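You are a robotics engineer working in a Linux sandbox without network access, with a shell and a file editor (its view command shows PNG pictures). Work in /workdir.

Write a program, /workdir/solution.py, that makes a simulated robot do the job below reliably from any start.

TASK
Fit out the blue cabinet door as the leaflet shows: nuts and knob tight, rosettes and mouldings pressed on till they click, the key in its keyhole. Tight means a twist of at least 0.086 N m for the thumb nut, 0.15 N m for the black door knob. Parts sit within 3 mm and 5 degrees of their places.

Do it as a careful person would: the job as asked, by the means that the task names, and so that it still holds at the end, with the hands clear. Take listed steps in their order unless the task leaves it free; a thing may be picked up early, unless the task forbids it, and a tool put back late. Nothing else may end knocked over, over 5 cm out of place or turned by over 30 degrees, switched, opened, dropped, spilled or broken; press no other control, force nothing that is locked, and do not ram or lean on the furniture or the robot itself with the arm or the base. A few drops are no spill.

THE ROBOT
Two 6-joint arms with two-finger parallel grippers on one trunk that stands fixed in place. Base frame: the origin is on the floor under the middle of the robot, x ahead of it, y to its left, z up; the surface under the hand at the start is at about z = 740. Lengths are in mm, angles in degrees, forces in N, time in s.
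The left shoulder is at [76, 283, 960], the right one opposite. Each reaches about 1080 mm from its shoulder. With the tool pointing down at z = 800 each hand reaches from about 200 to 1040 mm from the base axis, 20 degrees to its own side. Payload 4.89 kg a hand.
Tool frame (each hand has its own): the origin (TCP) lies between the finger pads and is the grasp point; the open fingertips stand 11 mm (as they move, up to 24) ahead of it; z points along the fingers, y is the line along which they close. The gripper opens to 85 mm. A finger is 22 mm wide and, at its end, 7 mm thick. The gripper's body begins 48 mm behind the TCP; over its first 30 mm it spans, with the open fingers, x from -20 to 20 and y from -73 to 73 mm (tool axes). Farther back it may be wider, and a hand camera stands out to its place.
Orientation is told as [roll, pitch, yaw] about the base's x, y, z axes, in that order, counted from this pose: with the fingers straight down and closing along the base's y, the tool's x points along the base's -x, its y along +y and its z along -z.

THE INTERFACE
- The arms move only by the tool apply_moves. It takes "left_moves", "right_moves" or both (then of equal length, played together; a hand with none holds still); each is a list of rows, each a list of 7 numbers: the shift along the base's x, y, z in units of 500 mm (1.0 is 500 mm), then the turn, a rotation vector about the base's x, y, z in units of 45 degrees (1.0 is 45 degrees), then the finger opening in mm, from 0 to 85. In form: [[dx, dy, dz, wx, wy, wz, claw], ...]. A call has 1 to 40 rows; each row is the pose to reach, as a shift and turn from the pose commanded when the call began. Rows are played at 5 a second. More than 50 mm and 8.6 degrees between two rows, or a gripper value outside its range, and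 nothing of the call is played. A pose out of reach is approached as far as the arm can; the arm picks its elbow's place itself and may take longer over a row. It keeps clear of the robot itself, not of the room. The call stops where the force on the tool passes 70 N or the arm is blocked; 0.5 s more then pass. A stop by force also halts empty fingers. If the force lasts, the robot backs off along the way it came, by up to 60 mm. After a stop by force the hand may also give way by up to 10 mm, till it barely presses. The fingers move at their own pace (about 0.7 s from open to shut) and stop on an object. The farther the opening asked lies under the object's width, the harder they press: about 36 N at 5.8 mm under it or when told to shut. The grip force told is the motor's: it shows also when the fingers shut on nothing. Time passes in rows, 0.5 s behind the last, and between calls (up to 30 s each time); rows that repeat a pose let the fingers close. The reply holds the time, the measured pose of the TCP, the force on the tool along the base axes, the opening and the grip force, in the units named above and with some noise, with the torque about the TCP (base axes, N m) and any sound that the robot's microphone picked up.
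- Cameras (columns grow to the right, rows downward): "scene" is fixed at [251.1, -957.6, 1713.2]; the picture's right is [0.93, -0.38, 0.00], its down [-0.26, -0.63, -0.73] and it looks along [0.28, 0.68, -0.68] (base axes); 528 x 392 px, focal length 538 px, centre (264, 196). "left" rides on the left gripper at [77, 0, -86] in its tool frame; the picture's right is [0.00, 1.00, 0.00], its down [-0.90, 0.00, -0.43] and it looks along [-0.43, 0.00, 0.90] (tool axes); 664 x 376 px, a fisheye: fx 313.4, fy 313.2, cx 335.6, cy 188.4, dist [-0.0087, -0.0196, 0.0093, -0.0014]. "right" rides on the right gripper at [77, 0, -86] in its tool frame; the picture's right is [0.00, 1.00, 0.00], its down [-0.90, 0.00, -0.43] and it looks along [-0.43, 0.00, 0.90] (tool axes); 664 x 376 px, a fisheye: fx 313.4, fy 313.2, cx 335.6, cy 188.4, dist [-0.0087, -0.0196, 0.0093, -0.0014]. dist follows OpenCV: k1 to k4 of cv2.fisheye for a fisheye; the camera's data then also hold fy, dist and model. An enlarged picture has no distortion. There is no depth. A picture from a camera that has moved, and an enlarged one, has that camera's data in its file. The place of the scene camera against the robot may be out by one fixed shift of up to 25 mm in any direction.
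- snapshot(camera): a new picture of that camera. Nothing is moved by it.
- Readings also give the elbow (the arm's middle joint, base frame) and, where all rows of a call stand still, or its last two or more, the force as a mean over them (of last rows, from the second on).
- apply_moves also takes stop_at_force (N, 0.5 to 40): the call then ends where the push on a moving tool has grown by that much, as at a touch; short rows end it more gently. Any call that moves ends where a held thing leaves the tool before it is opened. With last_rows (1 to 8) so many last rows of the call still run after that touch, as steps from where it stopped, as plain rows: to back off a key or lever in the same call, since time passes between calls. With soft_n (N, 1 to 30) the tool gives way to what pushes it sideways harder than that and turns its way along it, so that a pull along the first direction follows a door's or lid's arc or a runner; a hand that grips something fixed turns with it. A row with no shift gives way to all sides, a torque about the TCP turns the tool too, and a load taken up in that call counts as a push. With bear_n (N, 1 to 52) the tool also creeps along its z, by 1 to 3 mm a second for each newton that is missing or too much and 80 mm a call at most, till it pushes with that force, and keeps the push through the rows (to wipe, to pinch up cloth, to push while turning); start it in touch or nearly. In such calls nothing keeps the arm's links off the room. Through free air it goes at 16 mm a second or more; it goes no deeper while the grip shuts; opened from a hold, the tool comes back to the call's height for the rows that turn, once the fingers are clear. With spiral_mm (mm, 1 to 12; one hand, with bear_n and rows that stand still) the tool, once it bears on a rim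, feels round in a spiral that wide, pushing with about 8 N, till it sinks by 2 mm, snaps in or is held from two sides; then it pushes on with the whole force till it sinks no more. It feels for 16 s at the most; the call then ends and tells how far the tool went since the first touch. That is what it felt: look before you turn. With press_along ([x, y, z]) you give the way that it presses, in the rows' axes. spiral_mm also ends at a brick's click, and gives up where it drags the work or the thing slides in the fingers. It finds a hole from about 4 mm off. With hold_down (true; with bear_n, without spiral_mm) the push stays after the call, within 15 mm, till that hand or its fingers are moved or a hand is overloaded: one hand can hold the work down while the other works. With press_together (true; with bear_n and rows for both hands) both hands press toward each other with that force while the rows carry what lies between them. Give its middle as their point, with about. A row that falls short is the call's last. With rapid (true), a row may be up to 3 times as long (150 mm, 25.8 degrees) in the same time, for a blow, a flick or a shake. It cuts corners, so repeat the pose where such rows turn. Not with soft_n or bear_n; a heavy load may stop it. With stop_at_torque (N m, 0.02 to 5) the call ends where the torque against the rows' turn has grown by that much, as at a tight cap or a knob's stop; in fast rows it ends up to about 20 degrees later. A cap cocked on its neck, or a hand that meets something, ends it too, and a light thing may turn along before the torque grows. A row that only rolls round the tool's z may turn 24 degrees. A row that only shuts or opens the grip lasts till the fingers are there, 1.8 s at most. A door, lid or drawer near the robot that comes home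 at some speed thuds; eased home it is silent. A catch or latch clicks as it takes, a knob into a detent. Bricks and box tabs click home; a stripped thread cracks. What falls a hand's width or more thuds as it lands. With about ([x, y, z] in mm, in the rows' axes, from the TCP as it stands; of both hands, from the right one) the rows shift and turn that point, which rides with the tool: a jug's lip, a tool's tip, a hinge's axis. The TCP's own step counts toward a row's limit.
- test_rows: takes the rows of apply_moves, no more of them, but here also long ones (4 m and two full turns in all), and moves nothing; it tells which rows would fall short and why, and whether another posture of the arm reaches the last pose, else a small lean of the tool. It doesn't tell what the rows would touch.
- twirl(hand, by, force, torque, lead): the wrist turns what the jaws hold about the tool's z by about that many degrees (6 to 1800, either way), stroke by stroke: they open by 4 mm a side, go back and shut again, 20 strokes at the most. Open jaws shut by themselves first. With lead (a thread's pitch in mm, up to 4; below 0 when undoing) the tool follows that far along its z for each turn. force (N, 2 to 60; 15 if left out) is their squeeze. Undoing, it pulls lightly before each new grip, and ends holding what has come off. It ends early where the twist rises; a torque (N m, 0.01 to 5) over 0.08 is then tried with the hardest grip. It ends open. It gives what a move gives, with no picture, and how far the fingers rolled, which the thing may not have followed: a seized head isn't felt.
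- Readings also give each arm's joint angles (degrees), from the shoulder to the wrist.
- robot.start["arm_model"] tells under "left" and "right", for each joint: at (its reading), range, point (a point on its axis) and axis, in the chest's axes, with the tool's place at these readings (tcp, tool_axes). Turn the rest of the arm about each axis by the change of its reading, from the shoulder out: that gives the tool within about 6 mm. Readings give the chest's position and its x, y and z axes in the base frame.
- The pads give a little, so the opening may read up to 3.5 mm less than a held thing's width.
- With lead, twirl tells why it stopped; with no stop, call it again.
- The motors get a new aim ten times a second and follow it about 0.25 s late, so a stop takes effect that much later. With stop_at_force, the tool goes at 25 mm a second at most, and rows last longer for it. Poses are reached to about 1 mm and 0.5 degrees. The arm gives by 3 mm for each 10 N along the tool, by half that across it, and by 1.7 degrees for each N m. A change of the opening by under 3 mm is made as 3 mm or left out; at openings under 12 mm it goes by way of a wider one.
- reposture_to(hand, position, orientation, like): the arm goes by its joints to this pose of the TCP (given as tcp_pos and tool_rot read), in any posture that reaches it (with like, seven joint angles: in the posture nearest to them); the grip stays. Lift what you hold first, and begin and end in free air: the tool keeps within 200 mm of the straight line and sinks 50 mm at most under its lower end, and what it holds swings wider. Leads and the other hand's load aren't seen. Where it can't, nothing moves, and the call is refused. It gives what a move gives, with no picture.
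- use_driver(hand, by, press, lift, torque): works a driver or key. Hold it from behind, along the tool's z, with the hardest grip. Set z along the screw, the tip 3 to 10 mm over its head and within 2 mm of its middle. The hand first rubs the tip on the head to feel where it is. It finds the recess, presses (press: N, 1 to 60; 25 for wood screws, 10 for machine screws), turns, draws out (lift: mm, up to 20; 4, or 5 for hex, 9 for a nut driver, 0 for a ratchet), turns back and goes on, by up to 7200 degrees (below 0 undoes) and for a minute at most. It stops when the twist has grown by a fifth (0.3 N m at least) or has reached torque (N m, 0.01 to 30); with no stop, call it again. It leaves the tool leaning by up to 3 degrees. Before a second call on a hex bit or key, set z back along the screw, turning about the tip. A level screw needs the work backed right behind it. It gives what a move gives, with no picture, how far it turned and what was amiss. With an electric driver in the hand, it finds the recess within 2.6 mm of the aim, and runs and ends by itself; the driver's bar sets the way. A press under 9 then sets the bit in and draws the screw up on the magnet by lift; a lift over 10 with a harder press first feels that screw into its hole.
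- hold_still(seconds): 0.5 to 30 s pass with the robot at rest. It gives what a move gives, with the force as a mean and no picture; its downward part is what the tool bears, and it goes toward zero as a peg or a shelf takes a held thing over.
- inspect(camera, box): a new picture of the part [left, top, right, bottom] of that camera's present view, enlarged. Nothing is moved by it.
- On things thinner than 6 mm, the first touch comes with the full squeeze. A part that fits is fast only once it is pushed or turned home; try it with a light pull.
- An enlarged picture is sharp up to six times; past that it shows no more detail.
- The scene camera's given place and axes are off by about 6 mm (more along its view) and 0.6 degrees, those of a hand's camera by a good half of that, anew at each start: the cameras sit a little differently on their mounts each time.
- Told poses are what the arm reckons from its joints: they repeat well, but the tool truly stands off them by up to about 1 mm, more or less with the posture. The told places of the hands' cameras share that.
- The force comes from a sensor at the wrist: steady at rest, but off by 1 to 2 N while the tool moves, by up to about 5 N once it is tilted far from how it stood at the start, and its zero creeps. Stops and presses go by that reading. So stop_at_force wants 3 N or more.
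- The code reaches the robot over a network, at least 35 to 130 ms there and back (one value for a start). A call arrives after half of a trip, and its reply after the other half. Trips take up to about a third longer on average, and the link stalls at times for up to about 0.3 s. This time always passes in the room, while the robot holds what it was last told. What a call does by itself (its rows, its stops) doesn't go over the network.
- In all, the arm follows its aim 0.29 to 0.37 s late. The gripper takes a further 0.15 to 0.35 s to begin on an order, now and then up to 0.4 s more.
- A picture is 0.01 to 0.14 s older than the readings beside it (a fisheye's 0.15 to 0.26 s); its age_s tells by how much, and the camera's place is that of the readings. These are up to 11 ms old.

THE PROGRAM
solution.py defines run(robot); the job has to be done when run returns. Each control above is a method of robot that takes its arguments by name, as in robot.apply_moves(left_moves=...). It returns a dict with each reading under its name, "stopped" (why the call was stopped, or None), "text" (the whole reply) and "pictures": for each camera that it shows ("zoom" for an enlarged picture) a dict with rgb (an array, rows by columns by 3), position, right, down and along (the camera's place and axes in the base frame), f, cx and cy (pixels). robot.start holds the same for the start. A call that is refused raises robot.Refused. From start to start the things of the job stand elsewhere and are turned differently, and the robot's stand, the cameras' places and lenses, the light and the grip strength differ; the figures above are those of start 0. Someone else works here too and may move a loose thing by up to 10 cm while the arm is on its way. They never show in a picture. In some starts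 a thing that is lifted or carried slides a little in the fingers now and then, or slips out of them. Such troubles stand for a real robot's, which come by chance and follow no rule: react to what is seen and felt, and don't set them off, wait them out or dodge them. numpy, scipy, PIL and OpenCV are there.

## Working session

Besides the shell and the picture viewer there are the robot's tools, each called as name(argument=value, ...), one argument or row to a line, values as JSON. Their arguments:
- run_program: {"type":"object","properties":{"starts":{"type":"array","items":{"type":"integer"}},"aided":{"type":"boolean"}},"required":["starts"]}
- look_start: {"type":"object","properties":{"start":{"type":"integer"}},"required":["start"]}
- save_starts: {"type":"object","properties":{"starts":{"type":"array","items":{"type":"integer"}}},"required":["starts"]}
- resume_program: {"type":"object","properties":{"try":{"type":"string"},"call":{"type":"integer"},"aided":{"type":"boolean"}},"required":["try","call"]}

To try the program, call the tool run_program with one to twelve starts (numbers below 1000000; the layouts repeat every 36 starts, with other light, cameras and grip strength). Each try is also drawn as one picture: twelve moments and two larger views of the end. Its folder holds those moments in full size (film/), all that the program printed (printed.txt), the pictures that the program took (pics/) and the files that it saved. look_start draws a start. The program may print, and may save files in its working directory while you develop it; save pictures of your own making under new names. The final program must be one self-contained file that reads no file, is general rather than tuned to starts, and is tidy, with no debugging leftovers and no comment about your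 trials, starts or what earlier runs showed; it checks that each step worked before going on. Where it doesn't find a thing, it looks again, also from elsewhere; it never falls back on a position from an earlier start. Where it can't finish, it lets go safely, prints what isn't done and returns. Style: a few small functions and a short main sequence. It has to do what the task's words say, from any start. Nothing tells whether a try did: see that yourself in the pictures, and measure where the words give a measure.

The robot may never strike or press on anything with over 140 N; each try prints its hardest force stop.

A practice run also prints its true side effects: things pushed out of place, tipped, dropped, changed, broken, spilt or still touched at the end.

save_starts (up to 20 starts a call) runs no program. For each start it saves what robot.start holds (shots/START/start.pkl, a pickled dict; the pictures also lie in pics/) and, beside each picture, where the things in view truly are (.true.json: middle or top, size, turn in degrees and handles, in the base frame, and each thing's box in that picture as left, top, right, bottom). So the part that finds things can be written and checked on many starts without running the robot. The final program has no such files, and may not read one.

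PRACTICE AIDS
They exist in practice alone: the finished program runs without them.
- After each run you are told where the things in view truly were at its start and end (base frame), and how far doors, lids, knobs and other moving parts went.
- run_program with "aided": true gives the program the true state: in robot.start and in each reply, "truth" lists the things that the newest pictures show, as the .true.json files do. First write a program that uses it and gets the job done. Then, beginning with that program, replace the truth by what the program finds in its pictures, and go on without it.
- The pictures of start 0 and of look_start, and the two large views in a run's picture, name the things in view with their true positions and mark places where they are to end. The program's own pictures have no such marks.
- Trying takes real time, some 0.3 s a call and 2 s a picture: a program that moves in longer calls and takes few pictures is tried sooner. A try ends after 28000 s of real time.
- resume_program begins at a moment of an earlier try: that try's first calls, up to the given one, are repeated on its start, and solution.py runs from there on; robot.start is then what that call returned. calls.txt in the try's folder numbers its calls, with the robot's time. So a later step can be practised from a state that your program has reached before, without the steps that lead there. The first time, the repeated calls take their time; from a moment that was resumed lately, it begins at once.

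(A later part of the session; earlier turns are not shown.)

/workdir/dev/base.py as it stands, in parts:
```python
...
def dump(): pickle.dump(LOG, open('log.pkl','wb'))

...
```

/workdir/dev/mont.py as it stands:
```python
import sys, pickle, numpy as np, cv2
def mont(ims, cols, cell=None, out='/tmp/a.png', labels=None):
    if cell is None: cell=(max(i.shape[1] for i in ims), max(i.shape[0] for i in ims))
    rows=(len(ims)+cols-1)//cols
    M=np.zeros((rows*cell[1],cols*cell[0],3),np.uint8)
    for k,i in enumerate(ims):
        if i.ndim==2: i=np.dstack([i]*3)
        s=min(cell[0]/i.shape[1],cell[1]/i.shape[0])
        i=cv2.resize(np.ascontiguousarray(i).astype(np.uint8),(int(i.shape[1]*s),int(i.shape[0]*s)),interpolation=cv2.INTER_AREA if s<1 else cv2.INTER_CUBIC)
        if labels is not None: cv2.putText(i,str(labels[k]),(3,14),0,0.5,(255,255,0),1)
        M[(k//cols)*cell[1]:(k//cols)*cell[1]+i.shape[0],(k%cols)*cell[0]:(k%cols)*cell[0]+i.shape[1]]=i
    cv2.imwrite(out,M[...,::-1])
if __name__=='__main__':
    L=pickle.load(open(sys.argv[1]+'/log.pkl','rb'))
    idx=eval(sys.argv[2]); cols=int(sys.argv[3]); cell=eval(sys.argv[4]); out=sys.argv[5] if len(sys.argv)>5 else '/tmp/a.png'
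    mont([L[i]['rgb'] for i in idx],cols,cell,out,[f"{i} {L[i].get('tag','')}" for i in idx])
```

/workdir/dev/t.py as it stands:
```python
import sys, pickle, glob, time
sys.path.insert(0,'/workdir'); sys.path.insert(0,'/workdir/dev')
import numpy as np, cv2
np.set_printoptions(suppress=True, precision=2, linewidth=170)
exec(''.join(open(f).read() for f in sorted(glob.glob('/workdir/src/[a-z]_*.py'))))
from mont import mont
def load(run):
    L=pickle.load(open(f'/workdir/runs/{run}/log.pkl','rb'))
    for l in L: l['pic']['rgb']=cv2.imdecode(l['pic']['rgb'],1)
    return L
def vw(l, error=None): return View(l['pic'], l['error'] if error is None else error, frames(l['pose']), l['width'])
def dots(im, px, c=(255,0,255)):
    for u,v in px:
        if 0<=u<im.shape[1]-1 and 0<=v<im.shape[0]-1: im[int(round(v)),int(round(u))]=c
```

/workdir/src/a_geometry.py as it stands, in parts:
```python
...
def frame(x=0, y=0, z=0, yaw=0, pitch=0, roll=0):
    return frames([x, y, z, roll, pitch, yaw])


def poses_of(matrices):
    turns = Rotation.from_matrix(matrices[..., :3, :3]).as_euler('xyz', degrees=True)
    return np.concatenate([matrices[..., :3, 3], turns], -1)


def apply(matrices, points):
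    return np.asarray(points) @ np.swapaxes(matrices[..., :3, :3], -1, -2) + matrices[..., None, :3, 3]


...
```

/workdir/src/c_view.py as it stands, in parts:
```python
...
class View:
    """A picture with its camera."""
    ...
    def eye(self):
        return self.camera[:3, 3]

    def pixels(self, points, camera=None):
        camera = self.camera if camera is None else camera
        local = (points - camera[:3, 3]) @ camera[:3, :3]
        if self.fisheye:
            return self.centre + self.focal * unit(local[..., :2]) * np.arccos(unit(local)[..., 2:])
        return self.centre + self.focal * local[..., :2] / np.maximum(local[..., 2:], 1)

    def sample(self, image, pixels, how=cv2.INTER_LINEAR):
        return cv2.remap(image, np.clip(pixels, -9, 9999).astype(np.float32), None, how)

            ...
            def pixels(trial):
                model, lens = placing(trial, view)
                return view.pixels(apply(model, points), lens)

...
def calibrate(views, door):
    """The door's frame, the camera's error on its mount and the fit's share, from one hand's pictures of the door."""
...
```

run_program(
  starts=[0,1,3,4,5,6,7,8,10,13,16,19],
)

```text
start 0: the program ran to its end; ended at 89 s after 68 calls; force stops 0; side effects: none; picture: runs/011_start0/film.png
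truly, at the start (base frame, mm): brass hinge middle [608.0, 315.0, 746.0], turned 56.0 degrees; brass hinge middle [446.0, 130.0, 746.0], turned -147.0 degrees; knob backplate middle [968.0, 230.0, 744.0], turned 52.0 degrees; stencilled panel middle [474.0, -287.0, 749.0], turned 170.0 degrees; cabinet key middle [701.0, 352.0, 777.0], turned -96.0 degrees; thumb nut middle [772.0, 191.0, 750.0], turned 151.0 degrees; thumb nut middle [756.0, 302.0, 750.0], turned -44.0 degrees; thumb nut middle [523.0, 284.0, 750.0], turned -169.0 degrees; thumb nut middle [364.0, 219.0, 750.0], turned -56.0 degrees; black door knob middle [763.0, 97.0, 756.0], turned 164.0 degrees; carved rosette middle [597.0, 5.0, 748.0], turned -68.0 degrees; carved rosette middle [651.0, 481.0, 748.0], turned -147.0 degrees; carved rosette middle [581.0, 167.0, 748.0], turned -111.0 degrees; carved rosette middle [830.0, 204.0, 748.0], turned 30.0 degrees; long moulding middle [780.0, -287.0, 746.0], turned -83.0 degrees; long moulding middle [772.0, -76.0, 746.0], turned -108.0 degrees
truly, at the end (base frame, mm): brass hinge middle [608.0, 315.0, 746.0], turned 56.0 degrees; brass hinge middle [446.0, 130.0, 746.0], turned -147.0 degrees; knob backplate middle [968.0, 230.0, 744.0], turned 52.0 degrees; stencilled panel middle [474.0, -287.0, 749.0], turned 170.0 degrees; cabinet key middle [701.0, 352.0, 777.0], turned -96.0 degrees; thumb nut middle [772.0, 191.0, 750.0], turned 151.0 degrees; thumb nut middle [756.0, 302.0, 750.0], turned -44.0 degrees; thumb nut middle [523.0, 284.0, 750.0], turned -169.0 degrees; thumb nut middle [364.0, 219.0, 750.0], turned -56.0 degrees; black door knob middle [763.0, 97.0, 756.0], turned 164.0 degrees; carved rosette middle [597.0, 5.0, 748.0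], turned -68.0 degrees; carved rosette middle [651.0, 481.0, 748.0], turned -147.0 degrees; carved rosette middle [581.0, 167.0, 748.0], turned -111.0 degrees; carved rosette middle [830.0, 204.0, 748.0], turned 30.0 degrees; long moulding middle [780.0, -287.0, 746.0], turned -83.0 degrees; long moulding middle [772.0, -76.0, 746.0], turned -108.0 degrees
[620.1, -40.4, -0.1] 0.85
[619.1, -39.6, 0.1] 0.75
t 89.2

start 1: the program ran to its end; ended at 88 s after 68 calls; force stops 0; side effects: none; picture: runs/011_start1/film.png
truly, at the start (base frame, mm): brass hinge middle [951.0, 257.0, 746.0], turned 61.0 degrees; brass hinge middle [567.0, 311.0, 746.0], turned 21.0 degrees; knob backplate middle [875.0, 108.0, 744.0], turned 86.0 degrees; stencilled panel middle [587.0, -307.0, 749.0], turned -94.0 degrees; cabinet key middle [826.0, 308.0, 777.0], turned -64.0 degrees; thumb nut middle [689.0, 261.0, 750.0], turned -34.0 degrees; thumb nut middle [796.0, 219.0, 750.0], turned -23.0 degrees; thumb nut middle [736.0, 413.0, 750.0], turned 124.0 degrees; thumb nut middle [777.0, 119.0, 750.0], turned -3.0 degrees; black door knob middle [514.0, -10.0, 756.0], turned -81.0 degrees; carved rosette middle [658.0, 412.0, 748.0], turned -113.0 degrees; carved rosette middle [655.0, 180.0, 748.0], turned 22.0 degrees; carved rosette middle [923.0, 412.0, 748.0], turned -101.0 degrees; carved rosette middle [671.0, 332.0, 748.0], turned 66.0 degrees; long moulding middle [736.0, -317.0, 746.0], turned -77.0 degrees; long moulding middle [819.0, -372.0, 746.0], turned -95.0 degrees
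truly, at the end (base frame, mm): brass hinge middle [951.0, 257.0, 746.0], turned 61.0 degrees; brass hinge middle [567.0, 311.0, 746.0], turned 21.0 degrees; knob backplate middle [875.0, 108.0, 744.0], turned 86.0 degrees; stencilled panel middle [587.0, -307.0, 749.0], turned -94.0 degrees; cabinet key middle [826.0, 308.0, 777.0], turned -64.0 degrees; thumb nut middle [689.0, 261.0, 750.0], turned -34.0 degrees; thumb nut middle [796.0, 219.0, 750.0], turned -23.0 degrees; thumb nut middle [736.0, 413.0, 750.0], turned 124.0 degrees; thumb nut middle [777.0, 119.0, 750.0], turned -3.0 degrees; black door knob middle [514.0, -10.0, 756.0], turned -81.0 degrees; carved rosette middle [658.0, 412.0, 748.0], turned -113.0 degrees; carved rosette middle [655.0, 180.0, 748.0], turned 22.0 degrees; carved rosette middle [923.0, 412.0, 748.0], turned -101.0 degrees; carved rosette middle [671.0, 332.0, 748.0], turned 66.0 degrees; long moulding middle [736.0, -317.0, 746.0], turned -77.0 degrees; long moulding middle [819.0, -372.0, 746.0], turned -95.0 degrees
[718.9, -40.5, -0.0] 0.8
[720.6, -40.5, 0.4] 0.82
t 87.7

start 3: the program ran to its end; ended at 96 s after 68 calls; force stops 0; side effects: none; picture: runs/011_start3/film.png
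truly, at the start (base frame, mm): brass hinge middle [686.0, 268.0, 746.0], turned 163.0 degrees; brass hinge middle [503.0, 337.0, 746.0], turned 141.0 degrees; knob backplate middle [948.0, 319.0, 744.0], turned -111.0 degrees; stencilled panel middle [562.0, -307.0, 749.0], turned 74.0 degrees; cabinet key middle [876.0, 323.0, 777.0], turned -106.0 degrees; thumb nut middle [783.0, 171.0, 750.0], turned 169.0 degrees; thumb nut middle [910.0, 2.0, 750.0], turned 77.0 degrees; thumb nut middle [627.0, 424.0, 750.0], turned 81.0 degrees; thumb nut middle [757.0, 276.0, 750.0], turned -168.0 degrees; black door knob middle [880.0, 207.0, 756.0], turned 135.0 degrees; carved rosette middle [757.0, 13.0, 748.0], turned 111.0 degrees; carved rosette middle [778.0, -51.0, 748.0], turned -136.0 degrees; carved rosette middle [801.0, 368.0, 748.0], turned 175.0 degrees; carved rosette middle [843.0, 467.0, 748.0], turned -15.0 degrees; long moulding middle [797.0, -334.0, 746.0], turned -103.0 degrees; long moulding middle [918.0, -443.0, 746.0], turned 98.0 degrees
truly, at the end (base frame, mm): brass hinge middle [686.0, 268.0, 746.0], turned 163.0 degrees; brass hinge middle [503.0, 337.0, 746.0], turned 141.0 degrees; knob backplate middle [948.0, 319.0, 744.0], turned -111.0 degrees; stencilled panel middle [562.0, -307.0, 749.0], turned 74.0 degrees; cabinet key middle [876.0, 323.0, 777.0], turned -106.0 degrees; thumb nut middle [783.0, 171.0, 750.0], turned 169.0 degrees; thumb nut middle [910.0, 2.0, 750.0], turned 77.0 degrees; thumb nut middle [627.0, 424.0, 750.0], turned 81.0 degrees; thumb nut middle [757.0, 276.0, 750.0], turned -168.0 degrees; black door knob middle [880.0, 207.0, 756.0], turned 135.0 degrees; carved rosette middle [757.0, 13.0, 748.0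], turned 111.0 degrees; carved rosette middle [778.0, -51.0, 748.0], turned -136.0 degrees; carved rosette middle [801.0, 368.0, 748.0], turned 175.0 degrees; carved rosette middle [843.0, 467.0, 748.0], turned -15.0 degrees; long moulding middle [797.0, -334.0, 746.0], turned -103.0 degrees; long moulding middle [918.0, -443.0, 746.0], turned 98.0 degrees
[770.1, -40.7, -0.2] 0.84
[769.8, -40.5, 0.2] 0.86
t 96.4

start 4: the program ran to its end; ended at 94 s after 68 calls; force stops 0; side effects: none; picture: runs/011_start4/film.png
truly, at the start (base frame, mm): brass hinge middle [634.0, 299.0, 746.0], turned -17.0 degrees; brass hinge middle [730.0, 474.0, 746.0], turned 0.0 degrees; knob backplate middle [771.0, 155.0, 744.0], turned -6.0 degrees; stencilled panel middle [479.0, -316.0, 749.0], turned 99.0 degrees; cabinet key middle [804.0, 353.0, 777.0], turned -95.0 degrees; thumb nut middle [654.0, -51.0, 750.0], turned -155.0 degrees; thumb nut middle [633.0, 484.0, 750.0], turned 137.0 degrees; thumb nut middle [622.0, 141.0, 750.0], turned -38.0 degrees; thumb nut middle [750.0, 379.0, 750.0], turned 4.0 degrees; black door knob middle [1023.0, 304.0, 756.0], turned -34.0 degrees; carved rosette middle [506.0, 118.0, 748.0], turned 33.0 degrees; carved rosette middle [605.0, 201.0, 748.0], turned 22.0 degrees; carved rosette middle [1008.0, 216.0, 748.0], turned 82.0 degrees; carved rosette middle [836.0, 150.0, 748.0], turned -68.0 degrees; long moulding middle [639.0, -388.0, 746.0], turned -100.0 degrees; long moulding middle [719.0, -382.0, 746.0], turned -89.0 degrees
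truly, at the end (base frame, mm): brass hinge middle [634.0, 299.0, 746.0], turned -17.0 degrees; brass hinge middle [730.0, 474.0, 746.0], turned 0.0 degrees; knob backplate middle [771.0, 155.0, 744.0], turned -6.0 degrees; stencilled panel middle [479.0, -316.0, 749.0], turned 99.0 degrees; cabinet key middle [804.0, 353.0, 777.0], turned -95.0 degrees; thumb nut middle [654.0, -51.0, 750.0], turned -155.0 degrees; thumb nut middle [633.0, 484.0, 750.0], turned 137.0 degrees; thumb nut middle [622.0, 141.0, 750.0], turned -38.0 degrees; thumb nut middle [750.0, 379.0, 750.0], turned 4.0 degrees; black door knob middle [1023.0, 304.0, 756.0], turned -34.0 degrees; carved rosette middle [506.0, 118.0, 748.0], turned 33.0 degrees; carved rosette middle [605.0, 201.0, 748.0], turned 22.0 degrees; carved rosette middle [1008.0, 216.0, 748.0], turned 82.0 degrees; carved rosette middle [836.0, 150.0, 748.0], turned -68.0 degrees; long moulding middle [639.0, -388.0, 746.0], turned -100.0 degrees; long moulding middle [719.0, -382.0, 746.0], turned -89.0 degrees
[669.7, -39.8, -0.0] 0.81
[669.5, -40.1, 0.2] 0.8
t 93.5

start 5: the program ran to its end; ended at 94 s after 68 calls; force stops 0; side effects: none; picture: runs/011_start5/film.png
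truly, at the start (base frame, mm): brass hinge middle [557.0, 9.0, 746.0], turned -172.0 degrees; brass hinge middle [764.0, 464.0, 746.0], turned -106.0 degrees; knob backplate middle [577.0, 116.0, 744.0], turned 151.0 degrees; stencilled panel middle [466.0, -220.0, 749.0], turned -153.0 degrees; cabinet key middle [844.0, 280.0, 777.0], turned -65.0 degrees; thumb nut middle [454.0, 335.0, 750.0], turned -162.0 degrees; thumb nut middle [685.0, 212.0, 750.0], turned -53.0 degrees; thumb nut middle [717.0, 34.0, 750.0], turned 28.0 degrees; thumb nut middle [493.0, 178.0, 750.0], turned -113.0 degrees; black door knob middle [717.0, -77.0, 756.0], turned -168.0 degrees; carved rosette middle [979.0, 356.0, 748.0], turned 63.0 degrees; carved rosette middle [803.0, 134.0, 748.0], turned -95.0 degrees; carved rosette middle [895.0, 383.0, 748.0], turned 99.0 degrees; carved rosette middle [740.0, 346.0, 748.0], turned -59.0 degrees; long moulding middle [700.0, -351.0, 746.0], turned -80.0 degrees; long moulding middle [1033.0, -366.0, 746.0], turned -110.0 degrees
truly, at the end (base frame, mm): brass hinge middle [557.0, 9.0, 746.0], turned -172.0 degrees; brass hinge middle [764.0, 464.0, 746.0], turned -106.0 degrees; knob backplate middle [577.0, 116.0, 744.0], turned 151.0 degrees; stencilled panel middle [466.0, -220.0, 749.0], turned -153.0 degrees; cabinet key middle [844.0, 280.0, 777.0], turned -65.0 degrees; thumb nut middle [454.0, 335.0, 750.0], turned -162.0 degrees; thumb nut middle [685.0, 212.0, 750.0], turned -53.0 degrees; thumb nut middle [717.0, 34.0, 750.0], turned 28.0 degrees; thumb nut middle [493.0, 178.0, 750.0], turned -113.0 degrees; black door knob middle [717.0, -77.0, 756.0], turned -168.0 degrees; carved rosette middle [979.0, 356.0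, 748.0], turned 63.0 degrees; carved rosette middle [803.0, 134.0, 748.0], turned -95.0 degrees; carved rosette middle [895.0, 383.0, 748.0], turned 99.0 degrees; carved rosette middle [740.0, 346.0, 748.0], turned -59.0 degrees; long moulding middle [700.0, -351.0, 746.0], turned -80.0 degrees; long moulding middle [1033.0, -366.0, 746.0], turned -110.0 degrees
[719.3, -40.1, -0.5] 0.81
[718.7, -39.6, -0.1] 0.78
t 94.1

start 6: the program ran to its end; ended at 89 s after 68 calls; force stops 0; side effects: none; picture: runs/011_start6/film.png
truly, at the start (base frame, mm): brass hinge middle [467.0, 374.0, 746.0], turned -167.0 degrees; brass hinge middle [835.0, 456.0, 746.0], turned -52.0 degrees; knob backplate middle [570.0, 291.0, 744.0], turned -105.0 degrees; stencilled panel middle [380.0, -119.0, 749.0], turned 51.0 degrees; cabinet key middle [650.0, 430.0, 777.0], turned -109.0 degrees; thumb nut middle [411.0, 97.0, 750.0], turned 128.0 degrees; thumb nut middle [594.0, 533.0, 750.0], turned -54.0 degrees; thumb nut middle [378.0, 225.0, 750.0], turned -171.0 degrees; thumb nut middle [370.0, 139.0, 750.0], turned -18.0 degrees; black door knob middle [743.0, 333.0, 756.0], turned 165.0 degrees; carved rosette middle [755.0, -29.0, 748.0], turned 116.0 degrees; carved rosette middle [398.0, 489.0, 748.0], turned -170.0 degrees; carved rosette middle [760.0, 399.0, 748.0], turned 19.0 degrees; carved rosette middle [669.0, 280.0, 748.0], turned -36.0 degrees; long moulding middle [625.0, -211.0, 746.0], turned -65.0 degrees; long moulding middle [887.0, -308.0, 746.0], turned 64.0 degrees
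truly, at the end (base frame, mm): brass hinge middle [467.0, 374.0, 746.0], turned -167.0 degrees; brass hinge middle [835.0, 456.0, 746.0], turned -52.0 degrees; knob backplate middle [570.0, 291.0, 744.0], turned -105.0 degrees; stencilled panel middle [380.0, -119.0, 749.0], turned 51.0 degrees; cabinet key middle [650.0, 430.0, 777.0], turned -109.0 degrees; thumb nut middle [411.0, 97.0, 750.0], turned 128.0 degrees; thumb nut middle [594.0, 533.0, 750.0], turned -54.0 degrees; thumb nut middle [378.0, 225.0, 750.0], turned -171.0 degrees; thumb nut middle [370.0, 139.0, 750.0], turned -18.0 degrees; black door knob middle [743.0, 333.0, 756.0], turned 165.0 degrees; carved rosette middle [755.0, -29.0, 748.0], turned 116.0 degrees; carved rosette middle [398.0, 489.0, 748.0], turned -170.0 degrees; carved rosette middle [760.0, 399.0, 748.0], turned 19.0 degrees; carved rosette middle [669.0, 280.0, 748.0], turned -36.0 degrees; long moulding middle [625.0, -211.0, 746.0], turned -65.0 degrees; long moulding middle [887.0, -308.0, 746.0], turned 64.0 degrees
[619.6, 58.1, 0.4] 0.83
[620.5, 60.1, 0.3] 0.78
t 88.9

start 7: the program ran to its end; ended at 88 s after 68 calls; force stops 0; side effects: none; picture: runs/011_start7/film.png
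truly, at the start (base frame, mm): brass hinge middle [645.0, 207.0, 746.0], turned -85.0 degrees; brass hinge middle [641.0, 502.0, 746.0], turned 33.0 degrees; knob backplate middle [433.0, 55.0, 744.0], turned 49.0 degrees; stencilled panel middle [619.0, -351.0, 749.0], turned -91.0 degrees; cabinet key middle [717.0, 290.0, 777.0], turned -80.0 degrees; thumb nut middle [449.0, 382.0, 750.0], turned -61.0 degrees; thumb nut middle [437.0, -111.0, 750.0], turned -171.0 degrees; thumb nut middle [589.0, 187.0, 750.0], turned -48.0 degrees; thumb nut middle [727.0, 198.0, 750.0], turned 36.0 degrees; black door knob middle [465.0, 264.0, 756.0], turned 146.0 degrees; carved rosette middle [781.0, 168.0, 748.0], turned -82.0 degrees; carved rosette middle [508.0, 139.0, 748.0], turned 79.0 degrees; carved rosette middle [683.0, 393.0, 748.0], turned 29.0 degrees; carved rosette middle [586.0, 396.0, 748.0], turned -178.0 degrees; long moulding middle [397.0, -263.0, 746.0], turned 69.0 degrees; long moulding middle [783.0, -393.0, 746.0], turned 180.0 degrees
truly, at the end (base frame, mm): brass hinge middle [645.0, 207.0, 746.0], turned -85.0 degrees; brass hinge middle [641.0, 502.0, 746.0], turned 33.0 degrees; knob backplate middle [433.0, 55.0, 744.0], turned 49.0 degrees; stencilled panel middle [619.0, -351.0, 749.0], turned -91.0 degrees; cabinet key middle [717.0, 290.0, 777.0], turned -80.0 degrees; thumb nut middle [449.0, 382.0, 750.0], turned -61.0 degrees; thumb nut middle [437.0, -111.0, 750.0], turned -171.0 degrees; thumb nut middle [589.0, 187.0, 750.0], turned -48.0 degrees; thumb nut middle [727.0, 198.0, 750.0], turned 36.0 degrees; black door knob middle [465.0, 264.0, 756.0], turned 146.0 degrees; carved rosette middle [781.0, 168.0, 748.0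], turned -82.0 degrees; carved rosette middle [508.0, 139.0, 748.0], turned 79.0 degrees; carved rosette middle [683.0, 393.0, 748.0], turned 29.0 degrees; carved rosette middle [586.0, 396.0, 748.0], turned -178.0 degrees; long moulding middle [397.0, -263.0, 746.0], turned 69.0 degrees; long moulding middle [783.0, -393.0, 746.0], turned 180.0 degrees
[620.1, -39.2, -0.0] 0.73
[620.4, -39.6, 0.2] 0.74
t 87.5

start 8: the program ran to its end; ended at 90 s after 68 calls; force stops 0; side effects: none; picture: runs/011_start8/film.png
truly, at the start (base frame, mm): brass hinge middle [958.0, 337.0, 746.0], turned 23.0 degrees; brass hinge middle [683.0, 186.0, 746.0], turned 156.0 degrees; knob backplate middle [789.0, 205.0, 744.0], turned 83.0 degrees; stencilled panel middle [592.0, -228.0, 749.0], turned 122.0 degrees; cabinet key middle [735.0, 289.0, 777.0], turned -119.0 degrees; thumb nut middle [618.0, 81.0, 750.0], turned -110.0 degrees; thumb nut middle [539.0, 74.0, 750.0], turned 131.0 degrees; thumb nut middle [1056.0, 310.0, 750.0], turned 94.0 degrees; thumb nut middle [580.0, 287.0, 750.0], turned 6.0 degrees; black door knob middle [513.0, 290.0, 756.0], turned 90.0 degrees; carved rosette middle [935.0, 185.0, 748.0], turned -130.0 degrees; carved rosette middle [687.0, 366.0, 748.0], turned 177.0 degrees; carved rosette middle [713.0, 414.0, 748.0], turned 67.0 degrees; carved rosette middle [859.0, 284.0, 748.0], turned 166.0 degrees; long moulding middle [914.0, 44.0, 746.0], turned 77.0 degrees; long moulding middle [810.0, -323.0, 746.0], turned 104.0 degrees
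truly, at the end (base frame, mm): brass hinge middle [958.0, 337.0, 746.0], turned 23.0 degrees; brass hinge middle [683.0, 186.0, 746.0], turned 156.0 degrees; knob backplate middle [789.0, 205.0, 744.0], turned 83.0 degrees; stencilled panel middle [592.0, -228.0, 749.0], turned 122.0 degrees; cabinet key middle [735.0, 289.0, 777.0], turned -119.0 degrees; thumb nut middle [618.0, 81.0, 750.0], turned -110.0 degrees; thumb nut middle [539.0, 74.0, 750.0], turned 131.0 degrees; thumb nut middle [1056.0, 310.0, 750.0], turned 94.0 degrees; thumb nut middle [580.0, 287.0, 750.0], turned 6.0 degrees; black door knob middle [513.0, 290.0, 756.0], turned 90.0 degrees; carved rosette middle [935.0, 185.0, 748.0], turned -130.0 degrees; carved rosette middle [687.0, 366.0, 748.0], turned 177.0 degrees; carved rosette middle [713.0, 414.0, 748.0], turned 67.0 degrees; carved rosette middle [859.0, 284.0, 748.0], turned 166.0 degrees; long moulding middle [914.0, 44.0, 746.0], turned 77.0 degrees; long moulding middle [810.0, -323.0, 746.0], turned 104.0 degrees
[769.4, -39.0, -0.2] 0.85
[769.2, -39.7, 0.4] 0.81
t 90.0

start 10: the program ran to its end; ended at 94 s after 68 calls; force stops 0; side effects: none; picture: runs/011_start10/film.png
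truly, at the start (base frame, mm): brass hinge middle [379.0, 310.0, 746.0], turned 153.0 degrees; brass hinge middle [762.0, 480.0, 746.0], turned -107.0 degrees; knob backplate middle [643.0, 283.0, 744.0], turned 47.0 degrees; stencilled panel middle [399.0, -211.0, 749.0], turned -108.0 degrees; cabinet key middle [700.0, 376.0, 777.0], turned -82.0 degrees; thumb nut middle [549.0, 315.0, 750.0], turned 127.0 degrees; thumb nut middle [482.0, 387.0, 750.0], turned -124.0 degrees; thumb nut middle [708.0, 232.0, 750.0], turned -156.0 degrees; thumb nut middle [529.0, 472.0, 750.0], turned 68.0 degrees; black door knob middle [436.0, 22.0, 756.0], turned 30.0 degrees; carved rosette middle [719.0, -176.0, 748.0], turned -106.0 degrees; carved rosette middle [779.0, 240.0, 748.0], turned -141.0 degrees; carved rosette middle [923.0, 359.0, 748.0], turned 178.0 degrees; carved rosette middle [553.0, 209.0, 748.0], turned -136.0 degrees; long moulding middle [573.0, -308.0, 746.0], turned -77.0 degrees; long moulding middle [628.0, -339.0, 746.0], turned -91.0 degrees
truly, at the end (base frame, mm): brass hinge middle [379.0, 310.0, 746.0], turned 153.0 degrees; brass hinge middle [762.0, 480.0, 746.0], turned -107.0 degrees; knob backplate middle [643.0, 283.0, 744.0], turned 47.0 degrees; stencilled panel middle [399.0, -211.0, 749.0], turned -108.0 degrees; cabinet key middle [700.0, 376.0, 777.0], turned -82.0 degrees; thumb nut middle [549.0, 315.0, 750.0], turned 127.0 degrees; thumb nut middle [482.0, 387.0, 750.0], turned -124.0 degrees; thumb nut middle [708.0, 232.0, 750.0], turned -156.0 degrees; thumb nut middle [529.0, 472.0, 750.0], turned 68.0 degrees; black door knob middle [436.0, 22.0, 756.0], turned 30.0 degrees; carved rosette middle [719.0, -176.0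, 748.0], turned -106.0 degrees; carved rosette middle [779.0, 240.0, 748.0], turned -141.0 degrees; carved rosette middle [923.0, 359.0, 748.0], turned 178.0 degrees; carved rosette middle [553.0, 209.0, 748.0], turned -136.0 degrees; long moulding middle [573.0, -308.0, 746.0], turned -77.0 degrees; long moulding middle [628.0, -339.0, 746.0], turned -91.0 degrees
[620.3, 9.8, 0.9] 0.8
[619.9, 9.3, 0.1] 0.78
t 93.8

start 13: the program ran to its end; ended at 93 s after 68 calls; force stops 0; side effects: none; picture: runs/011_start13/film.png
truly, at the start (base frame, mm): brass hinge middle [562.0, 18.0, 746.0], turned -74.0 degrees; brass hinge middle [520.0, 297.0, 746.0], turned -84.0 degrees; knob backplate middle [631.0, 198.0, 744.0], turned 31.0 degrees; stencilled panel middle [528.0, -263.0, 749.0], turned -53.0 degrees; cabinet key middle [795.0, 294.0, 777.0], turned -94.0 degrees; thumb nut middle [634.0, 336.0, 750.0], turned -152.0 degrees; thumb nut middle [903.0, 455.0, 750.0], turned 6.0 degrees; thumb nut middle [584.0, 253.0, 750.0], turned 100.0 degrees; thumb nut middle [572.0, 109.0, 750.0], turned 117.0 degrees; black door knob middle [866.0, -48.0, 756.0], turned -125.0 degrees; carved rosette middle [857.0, 21.0, 748.0], turned -10.0 degrees; carved rosette middle [839.0, 198.0, 748.0], turned 178.0 degrees; carved rosette middle [717.0, 395.0, 748.0], turned -32.0 degrees; carved rosette middle [936.0, 393.0, 748.0], turned 174.0 degrees; long moulding middle [924.0, -389.0, 746.0], turned -114.0 degrees; long moulding middle [725.0, -267.0, 746.0], turned -104.0 degrees
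truly, at the end (base frame, mm): brass hinge middle [562.0, 18.0, 746.0], turned -74.0 degrees; brass hinge middle [520.0, 297.0, 746.0], turned -84.0 degrees; knob backplate middle [631.0, 198.0, 744.0], turned 31.0 degrees; stencilled panel middle [528.0, -263.0, 749.0], turned -53.0 degrees; cabinet key middle [795.0, 294.0, 777.0], turned -94.0 degrees; thumb nut middle [634.0, 336.0, 750.0], turned -152.0 degrees; thumb nut middle [903.0, 455.0, 750.0], turned 6.0 degrees; thumb nut middle [584.0, 253.0, 750.0], turned 100.0 degrees; thumb nut middle [572.0, 109.0, 750.0], turned 117.0 degrees; black door knob middle [866.0, -48.0, 756.0], turned -125.0 degrees; carved rosette middle [857.0, 21.0, 748.0], turned -10.0 degrees; carved rosette middle [839.0, 198.0, 748.0], turned 178.0 degrees; carved rosette middle [717.0, 395.0, 748.0], turned -32.0 degrees; carved rosette middle [936.0, 393.0, 748.0], turned 174.0 degrees; long moulding middle [924.0, -389.0, 746.0], turned -114.0 degrees; long moulding middle [725.0, -267.0, 746.0], turned -104.0 degrees
[719.5, 9.4, 0.4] 0.8
[720.2, 9.6, 0.2] 0.82
t 93.2

start 16: the program ran to its end; ended at 90 s after 68 calls; force stops 0; side effects: none; picture: runs/011_start16/film.png
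truly, at the start (base frame, mm): brass hinge middle [715.0, 334.0, 746.0], turned -13.0 degrees; brass hinge middle [713.0, 537.0, 746.0], turned 157.0 degrees; knob backplate middle [943.0, 305.0, 744.0], turned -32.0 degrees; stencilled panel middle [612.0, -330.0, 749.0], turned 161.0 degrees; cabinet key middle [784.0, 419.0, 777.0], turned -113.0 degrees; thumb nut middle [495.0, 162.0, 750.0], turned -167.0 degrees; thumb nut middle [550.0, 134.0, 750.0], turned -135.0 degrees; thumb nut middle [678.0, 198.0, 750.0], turned 165.0 degrees; thumb nut middle [982.0, 480.0, 750.0], turned 155.0 degrees; black door knob middle [856.0, 229.0, 756.0], turned -42.0 degrees; carved rosette middle [821.0, 294.0, 748.0], turned -65.0 degrees; carved rosette middle [962.0, 417.0, 748.0], turned -160.0 degrees; carved rosette middle [796.0, 233.0, 748.0], turned 86.0 degrees; long moulding middle [793.0, -358.0, 746.0], turned 97.0 degrees; long moulding middle [892.0, -300.0, 746.0], turned -111.0 degrees; short moulding middle [906.0, -129.0, 746.0], turned -178.0 degrees
truly, at the end (base frame, mm): brass hinge middle [715.0, 334.0, 746.0], turned -13.0 degrees; brass hinge middle [713.0, 537.0, 746.0], turned 157.0 degrees; knob backplate middle [943.0, 305.0, 744.0], turned -32.0 degrees; stencilled panel middle [612.0, -330.0, 749.0], turned 161.0 degrees; cabinet key middle [784.0, 419.0, 777.0], turned -113.0 degrees; thumb nut middle [495.0, 162.0, 750.0], turned -167.0 degrees; thumb nut middle [550.0, 134.0, 750.0], turned -135.0 degrees; thumb nut middle [678.0, 198.0, 750.0], turned 165.0 degrees; thumb nut middle [982.0, 480.0, 750.0], turned 155.0 degrees; black door knob middle [856.0, 229.0, 756.0], turned -42.0 degrees; carved rosette middle [821.0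, 294.0, 748.0], turned -65.0 degrees; carved rosette middle [962.0, 417.0, 748.0], turned -160.0 degrees; carved rosette middle [796.0, 233.0, 748.0], turned 86.0 degrees; long moulding middle [793.0, -358.0, 746.0], turned 97.0 degrees; long moulding middle [892.0, -300.0, 746.0], turned -111.0 degrees; short moulding middle [906.0, -129.0, 746.0], turned -178.0 degrees
[769.8, 10.4, -0.1] 0.78
[769.9, 9.9, -0.9] 0.77
t 90.5

start 19: the program ran to its end; ended at 91 s after 68 calls; force stops 0; side effects: none; picture: runs/011_start19/film.png
truly, at the start (base frame, mm): brass hinge middle [536.0, -14.0, 746.0], turned -125.0 degrees; brass hinge middle [523.0, 170.0, 746.0], turned -162.0 degrees; knob backplate middle [852.0, -86.0, 744.0], turned 66.0 degrees; stencilled panel middle [630.0, -385.0, 749.0], turned -76.0 degrees; cabinet key middle [816.0, 276.0, 777.0], turned -123.0 degrees; thumb nut middle [612.0, 148.0, 750.0], turned -45.0 degrees; thumb nut middle [673.0, 283.0, 750.0], turned -144.0 degrees; thumb nut middle [896.0, 308.0, 750.0], turned -175.0 degrees; thumb nut middle [618.0, 474.0, 750.0], turned 150.0 degrees; black door knob middle [496.0, 354.0, 756.0], turned 102.0 degrees; carved rosette middle [700.0, 190.0, 748.0], turned 172.0 degrees; carved rosette middle [833.0, 190.0, 748.0], turned -43.0 degrees; carved rosette middle [562.0, 273.0, 748.0], turned 88.0 degrees; carved rosette middle [859.0, 68.0, 748.0], turned -22.0 degrees; long moulding middle [771.0, -318.0, 746.0], turned -90.0 degrees; long moulding middle [811.0, -330.0, 746.0], turned -93.0 degrees
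truly, at the end (base frame, mm): brass hinge middle [536.0, -14.0, 746.0], turned -125.0 degrees; brass hinge middle [523.0, 170.0, 746.0], turned -162.0 degrees; knob backplate middle [852.0, -86.0, 744.0], turned 66.0 degrees; stencilled panel middle [630.0, -385.0, 749.0], turned -76.0 degrees; cabinet key middle [816.0, 276.0, 777.0], turned -123.0 degrees; thumb nut middle [612.0, 148.0, 750.0], turned -45.0 degrees; thumb nut middle [673.0, 283.0, 750.0], turned -144.0 degrees; thumb nut middle [896.0, 308.0, 750.0], turned -175.0 degrees; thumb nut middle [618.0, 474.0, 750.0], turned 150.0 degrees; black door knob middle [496.0, 354.0, 756.0], turned 102.0 degrees; carved rosette middle [700.0, 190.0, 748.0], turned 172.0 degrees; carved rosette middle [833.0, 190.0, 748.0], turned -43.0 degrees; carved rosette middle [562.0, 273.0, 748.0], turned 88.0 degrees; carved rosette middle [859.0, 68.0, 748.0], turned -22.0 degrees; long moulding middle [771.0, -318.0, 746.0], turned -90.0 degrees; long moulding middle [811.0, -330.0, 746.0], turned -93.0 degrees
[719.2, -38.9, -0.6] 0.76
[719.4, -39.2, 0.1] 0.83
t 90.6
```

```bash
cd /workdir; cat > dev/c1.py <<'E'
from t import *
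S=[0,1,3,4,5,6,7,8,10,13,16,19]; out={}
for s in S:
    L=load(f'011_start{s}'); res=[]
    for side in ('right','left'):
        ls=[l for l in L if l['side']==side]
        vs=[vw(ls[i],np.eye(4)) for i in (0,1,2,3,4,5,6)]
        d,e,sh=calibrate(vs,ls[-1]['door'])
        res+= [*poses_of(d)[[0,1,5]],sh]
        for l in ls: l['error']=e; l['door']=d
        out[s,side]=(d,e)
    print(s,np.array(res))
pickle.dump(out,open('/workdir/dev/cal011.pkl','wb'))
E
python dev/c1.py; cat >> dev/t.py <<'E'
S11=[0,1,3,4,5,6,7,8,10,13,16,19]
def load11(s):
    C=pickle.load(open('/workdir/dev/cal011.pkl','rb')); L=load(f'011_start{s}')
    for l in L: l['door'],l['error']=C[s,l['side']]
    return L
TRUTH=pickle.load(open('/workdir/dev/truth.pkl','rb'))
E
python - <<'E'
import sys; sys.path.insert(0,'dev')
from t import *
ims=[]
for s in S11:
    L=load11(s); ims+= [L[6]['pic']['rgb'],L[16]['pic']['rgb']]
mont(ims,6,(265,265),labels=[s for s in S11 for k in (0,1)])
E
```

```text
0 [620.09 -40.39   0.03   0.81 619.05 -39.61  -0.04   0.68]
1 [718.91 -40.43   0.07   0.75 720.54 -40.54   0.07   0.76]
3 [770.06 -40.68  -0.07   0.79 769.78 -40.53  -0.05   0.75]
4 [669.73 -39.77   0.03   0.77 669.46 -40.09  -0.     0.77]
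5 [719.39 -40.     0.02   0.78 718.69 -39.65   0.05   0.71]
6 [619.58  58.09  -0.06   0.75 620.48  60.02   0.07   0.72]
7 [620.08 -39.27  -0.02   0.66 620.4  -39.62   0.03   0.71]
8 [769.45 -38.94   0.04   0.77 769.1  -39.77   0.02   0.71]
10 [620.18   9.65   0.04   0.75 619.92   9.28   0.01   0.76]
13 [719.55   9.35   0.05   0.71 720.26   9.54  -0.03   0.77]
16 [769.78  10.41  -0.06   0.72 770.07  10.16  -0.05   0.74]
19 [719.24 -38.75   0.12   0.65 719.4  -39.26   0.02   0.75]
```

View /tmp/a.png

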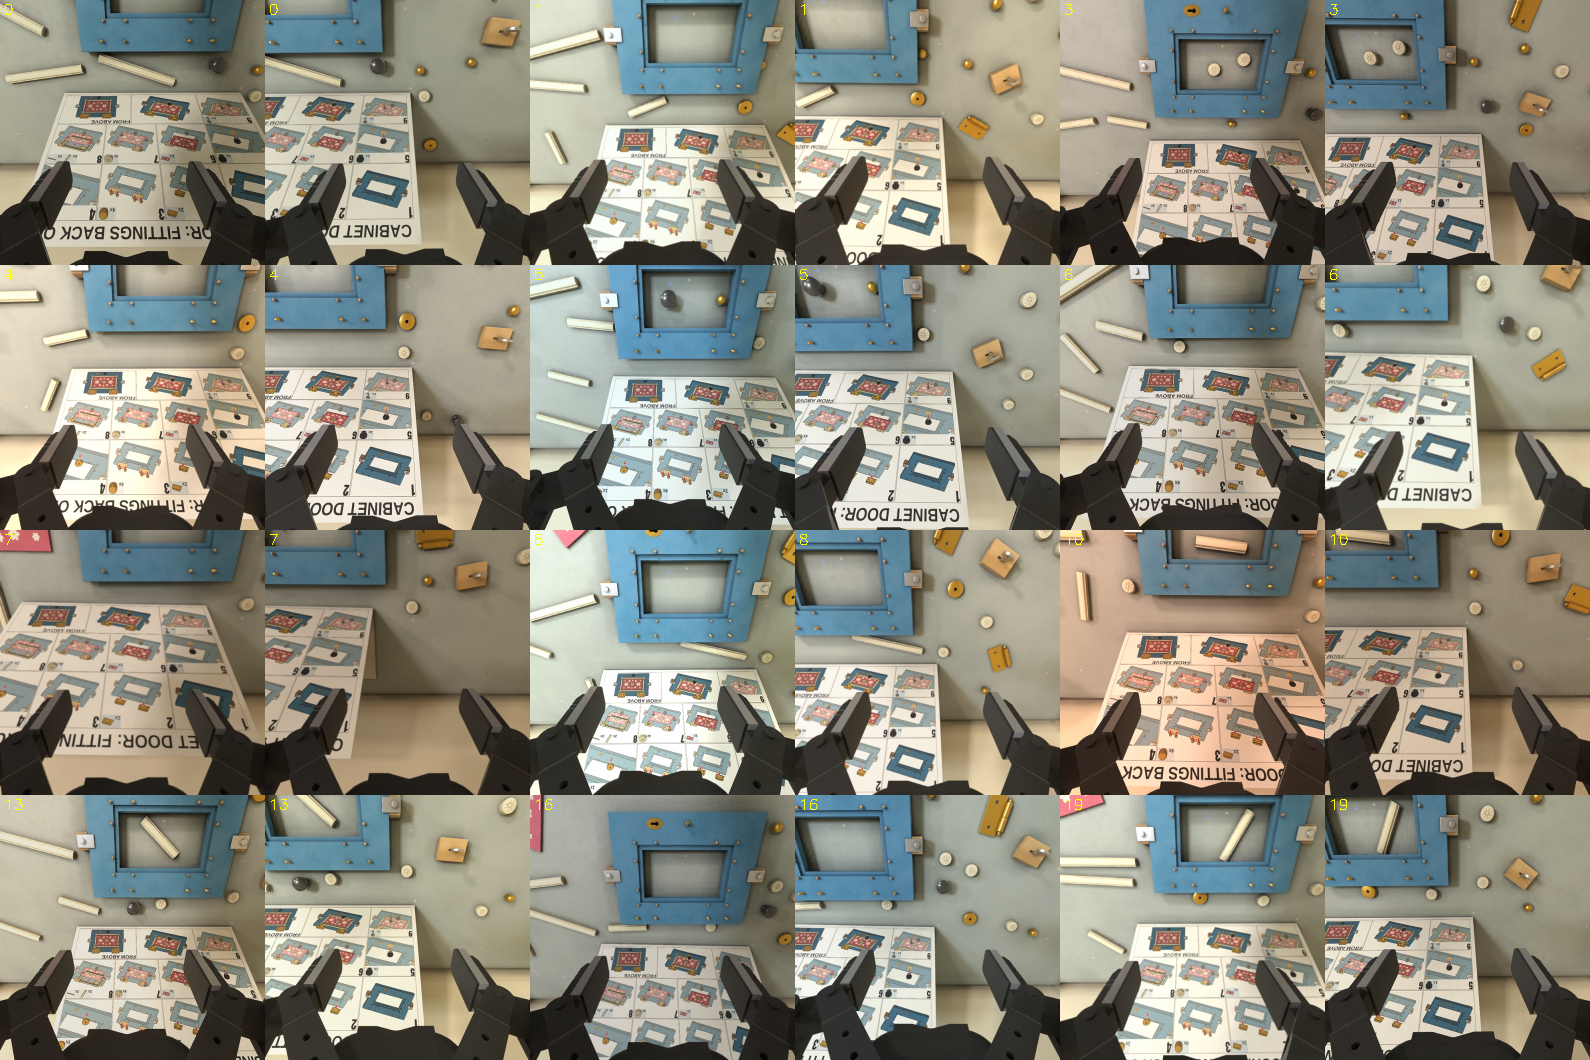

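```bash
cd /workdir; cat > dev/prof.py <<'E'
from t import *
C=pickle.load(open('/workdir/dev/cal011.pkl','rb'))
A=pickle.load(open('/workdir/runs/004_start0/log.pkl','rb')); B=pickle.load(open('/workdir/runs/005_start0/log.pkl','rb'))
def V(p): return View(p,C[0,p['side']][1])
print([ (t['tilt'],t['size'],t['foot_top_z']) for s in range(20) for t in TRUTH[s] if 'key' in t['name']][:8])
# side-on rectification: plane through the part's axis, facing the camera
ims=[]
def side(p,c,yaw=None,half=22,top=36):
    v=V(p); d=np.array(c)-v.eye[:2]; a=np.degrees(np.arctan2(d[1],d[0])) if yaw is None else yaw
    F=frame(*c,740,a); sc=8
    y,z=np.meshgrid(np.arange(-half,half,1/sc),np.arange(top,-8,-1/sc))
    im=v.sample(v.rgb,v.pixels(apply(F,np.stack([0*y,y,z],-1))),cv2.INTER_CUBIC)
    for k in range(0,top,5): im[int((top-k)*sc)-1,::6]=(255,0,255)
    for k in range(-20,21,5): im[::6,int((half+k)*sc)]=(255,0,255)
    print(p['tag'],'elev',np.degrees(np.arctan2(v.eye[2]-750,np.hypot(*d))))
    return im
ims=[side(B[0],(523,284)),side(B[3],(763,97)),side(B[4],(830,204)),side(B[5],(968,230)),side(B[7],(474,-287))]
ims+=[side(B[1],(701,352),-6,34,70),side(A[25],(701,352),-6,34,70)]
M=np.zeros((352+624,1760,3),np.uint8)
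for i in range(5): M[:352,i*352:i*352+352]=ims[i]
M[352:,:544]=ims[5]; M[352:,544:1088]=ims[6]
def top(p,c,yaw,z,hx,hy,sc=8):
    v=V(p); F=frame(*c,740,yaw); x,y=np.meshgrid(np.arange(-hx,hx,1/sc),np.arange(hy,-hy,-1/sc))
    im=v.sample(v.rgb,v.pixels(apply(F,np.stack([x,y,0*x+z],-1))),cv2.INTER_CUBIC)
    for k in range(-40,41,10):
        if abs(k)<hy: im[int((hy-k)*sc),::6]=(255,0,255)
        if abs(k)<hx: im[::6,int((hx+k)*sc)]=(255,0,255)
    return im
M[352:352+480,1100:1100+640]=top(A[24],(701,352),-96,30,40,30)
cv2.imwrite('/tmp/a.png',M[...,::-1])
E
python dev/prof.py
```

```text
[(5, [24.0, 6.0, 58.0], [747.0, 807.0]), (5, [24.0, 6.0, 58.0], [747.0, 807.0]), (5, [24.0, 6.0, 58.0], [747.0, 807.0]), (5, [24.0, 6.0, 58.0], [747.0, 807.0]), (5, [24.0, 6.0, 58.0], [747.0, 807.0]), (5, [24.0, 6.0, 58.0], [747.0, 807.0]), (5, [24.0, 6.0, 58.0], [747.0, 807.0]), (5, [24.0, 6.0, 58.0], [747.0, 807.0])]
nut elev 43.70811974111668
knob elev 20.044145804148354
rosette elev 23.526294079170793
plate elev 22.54430491184151
boss elev 19.503475167222554
key elev 22.08937207138593
key elev 43.50644513251184
```

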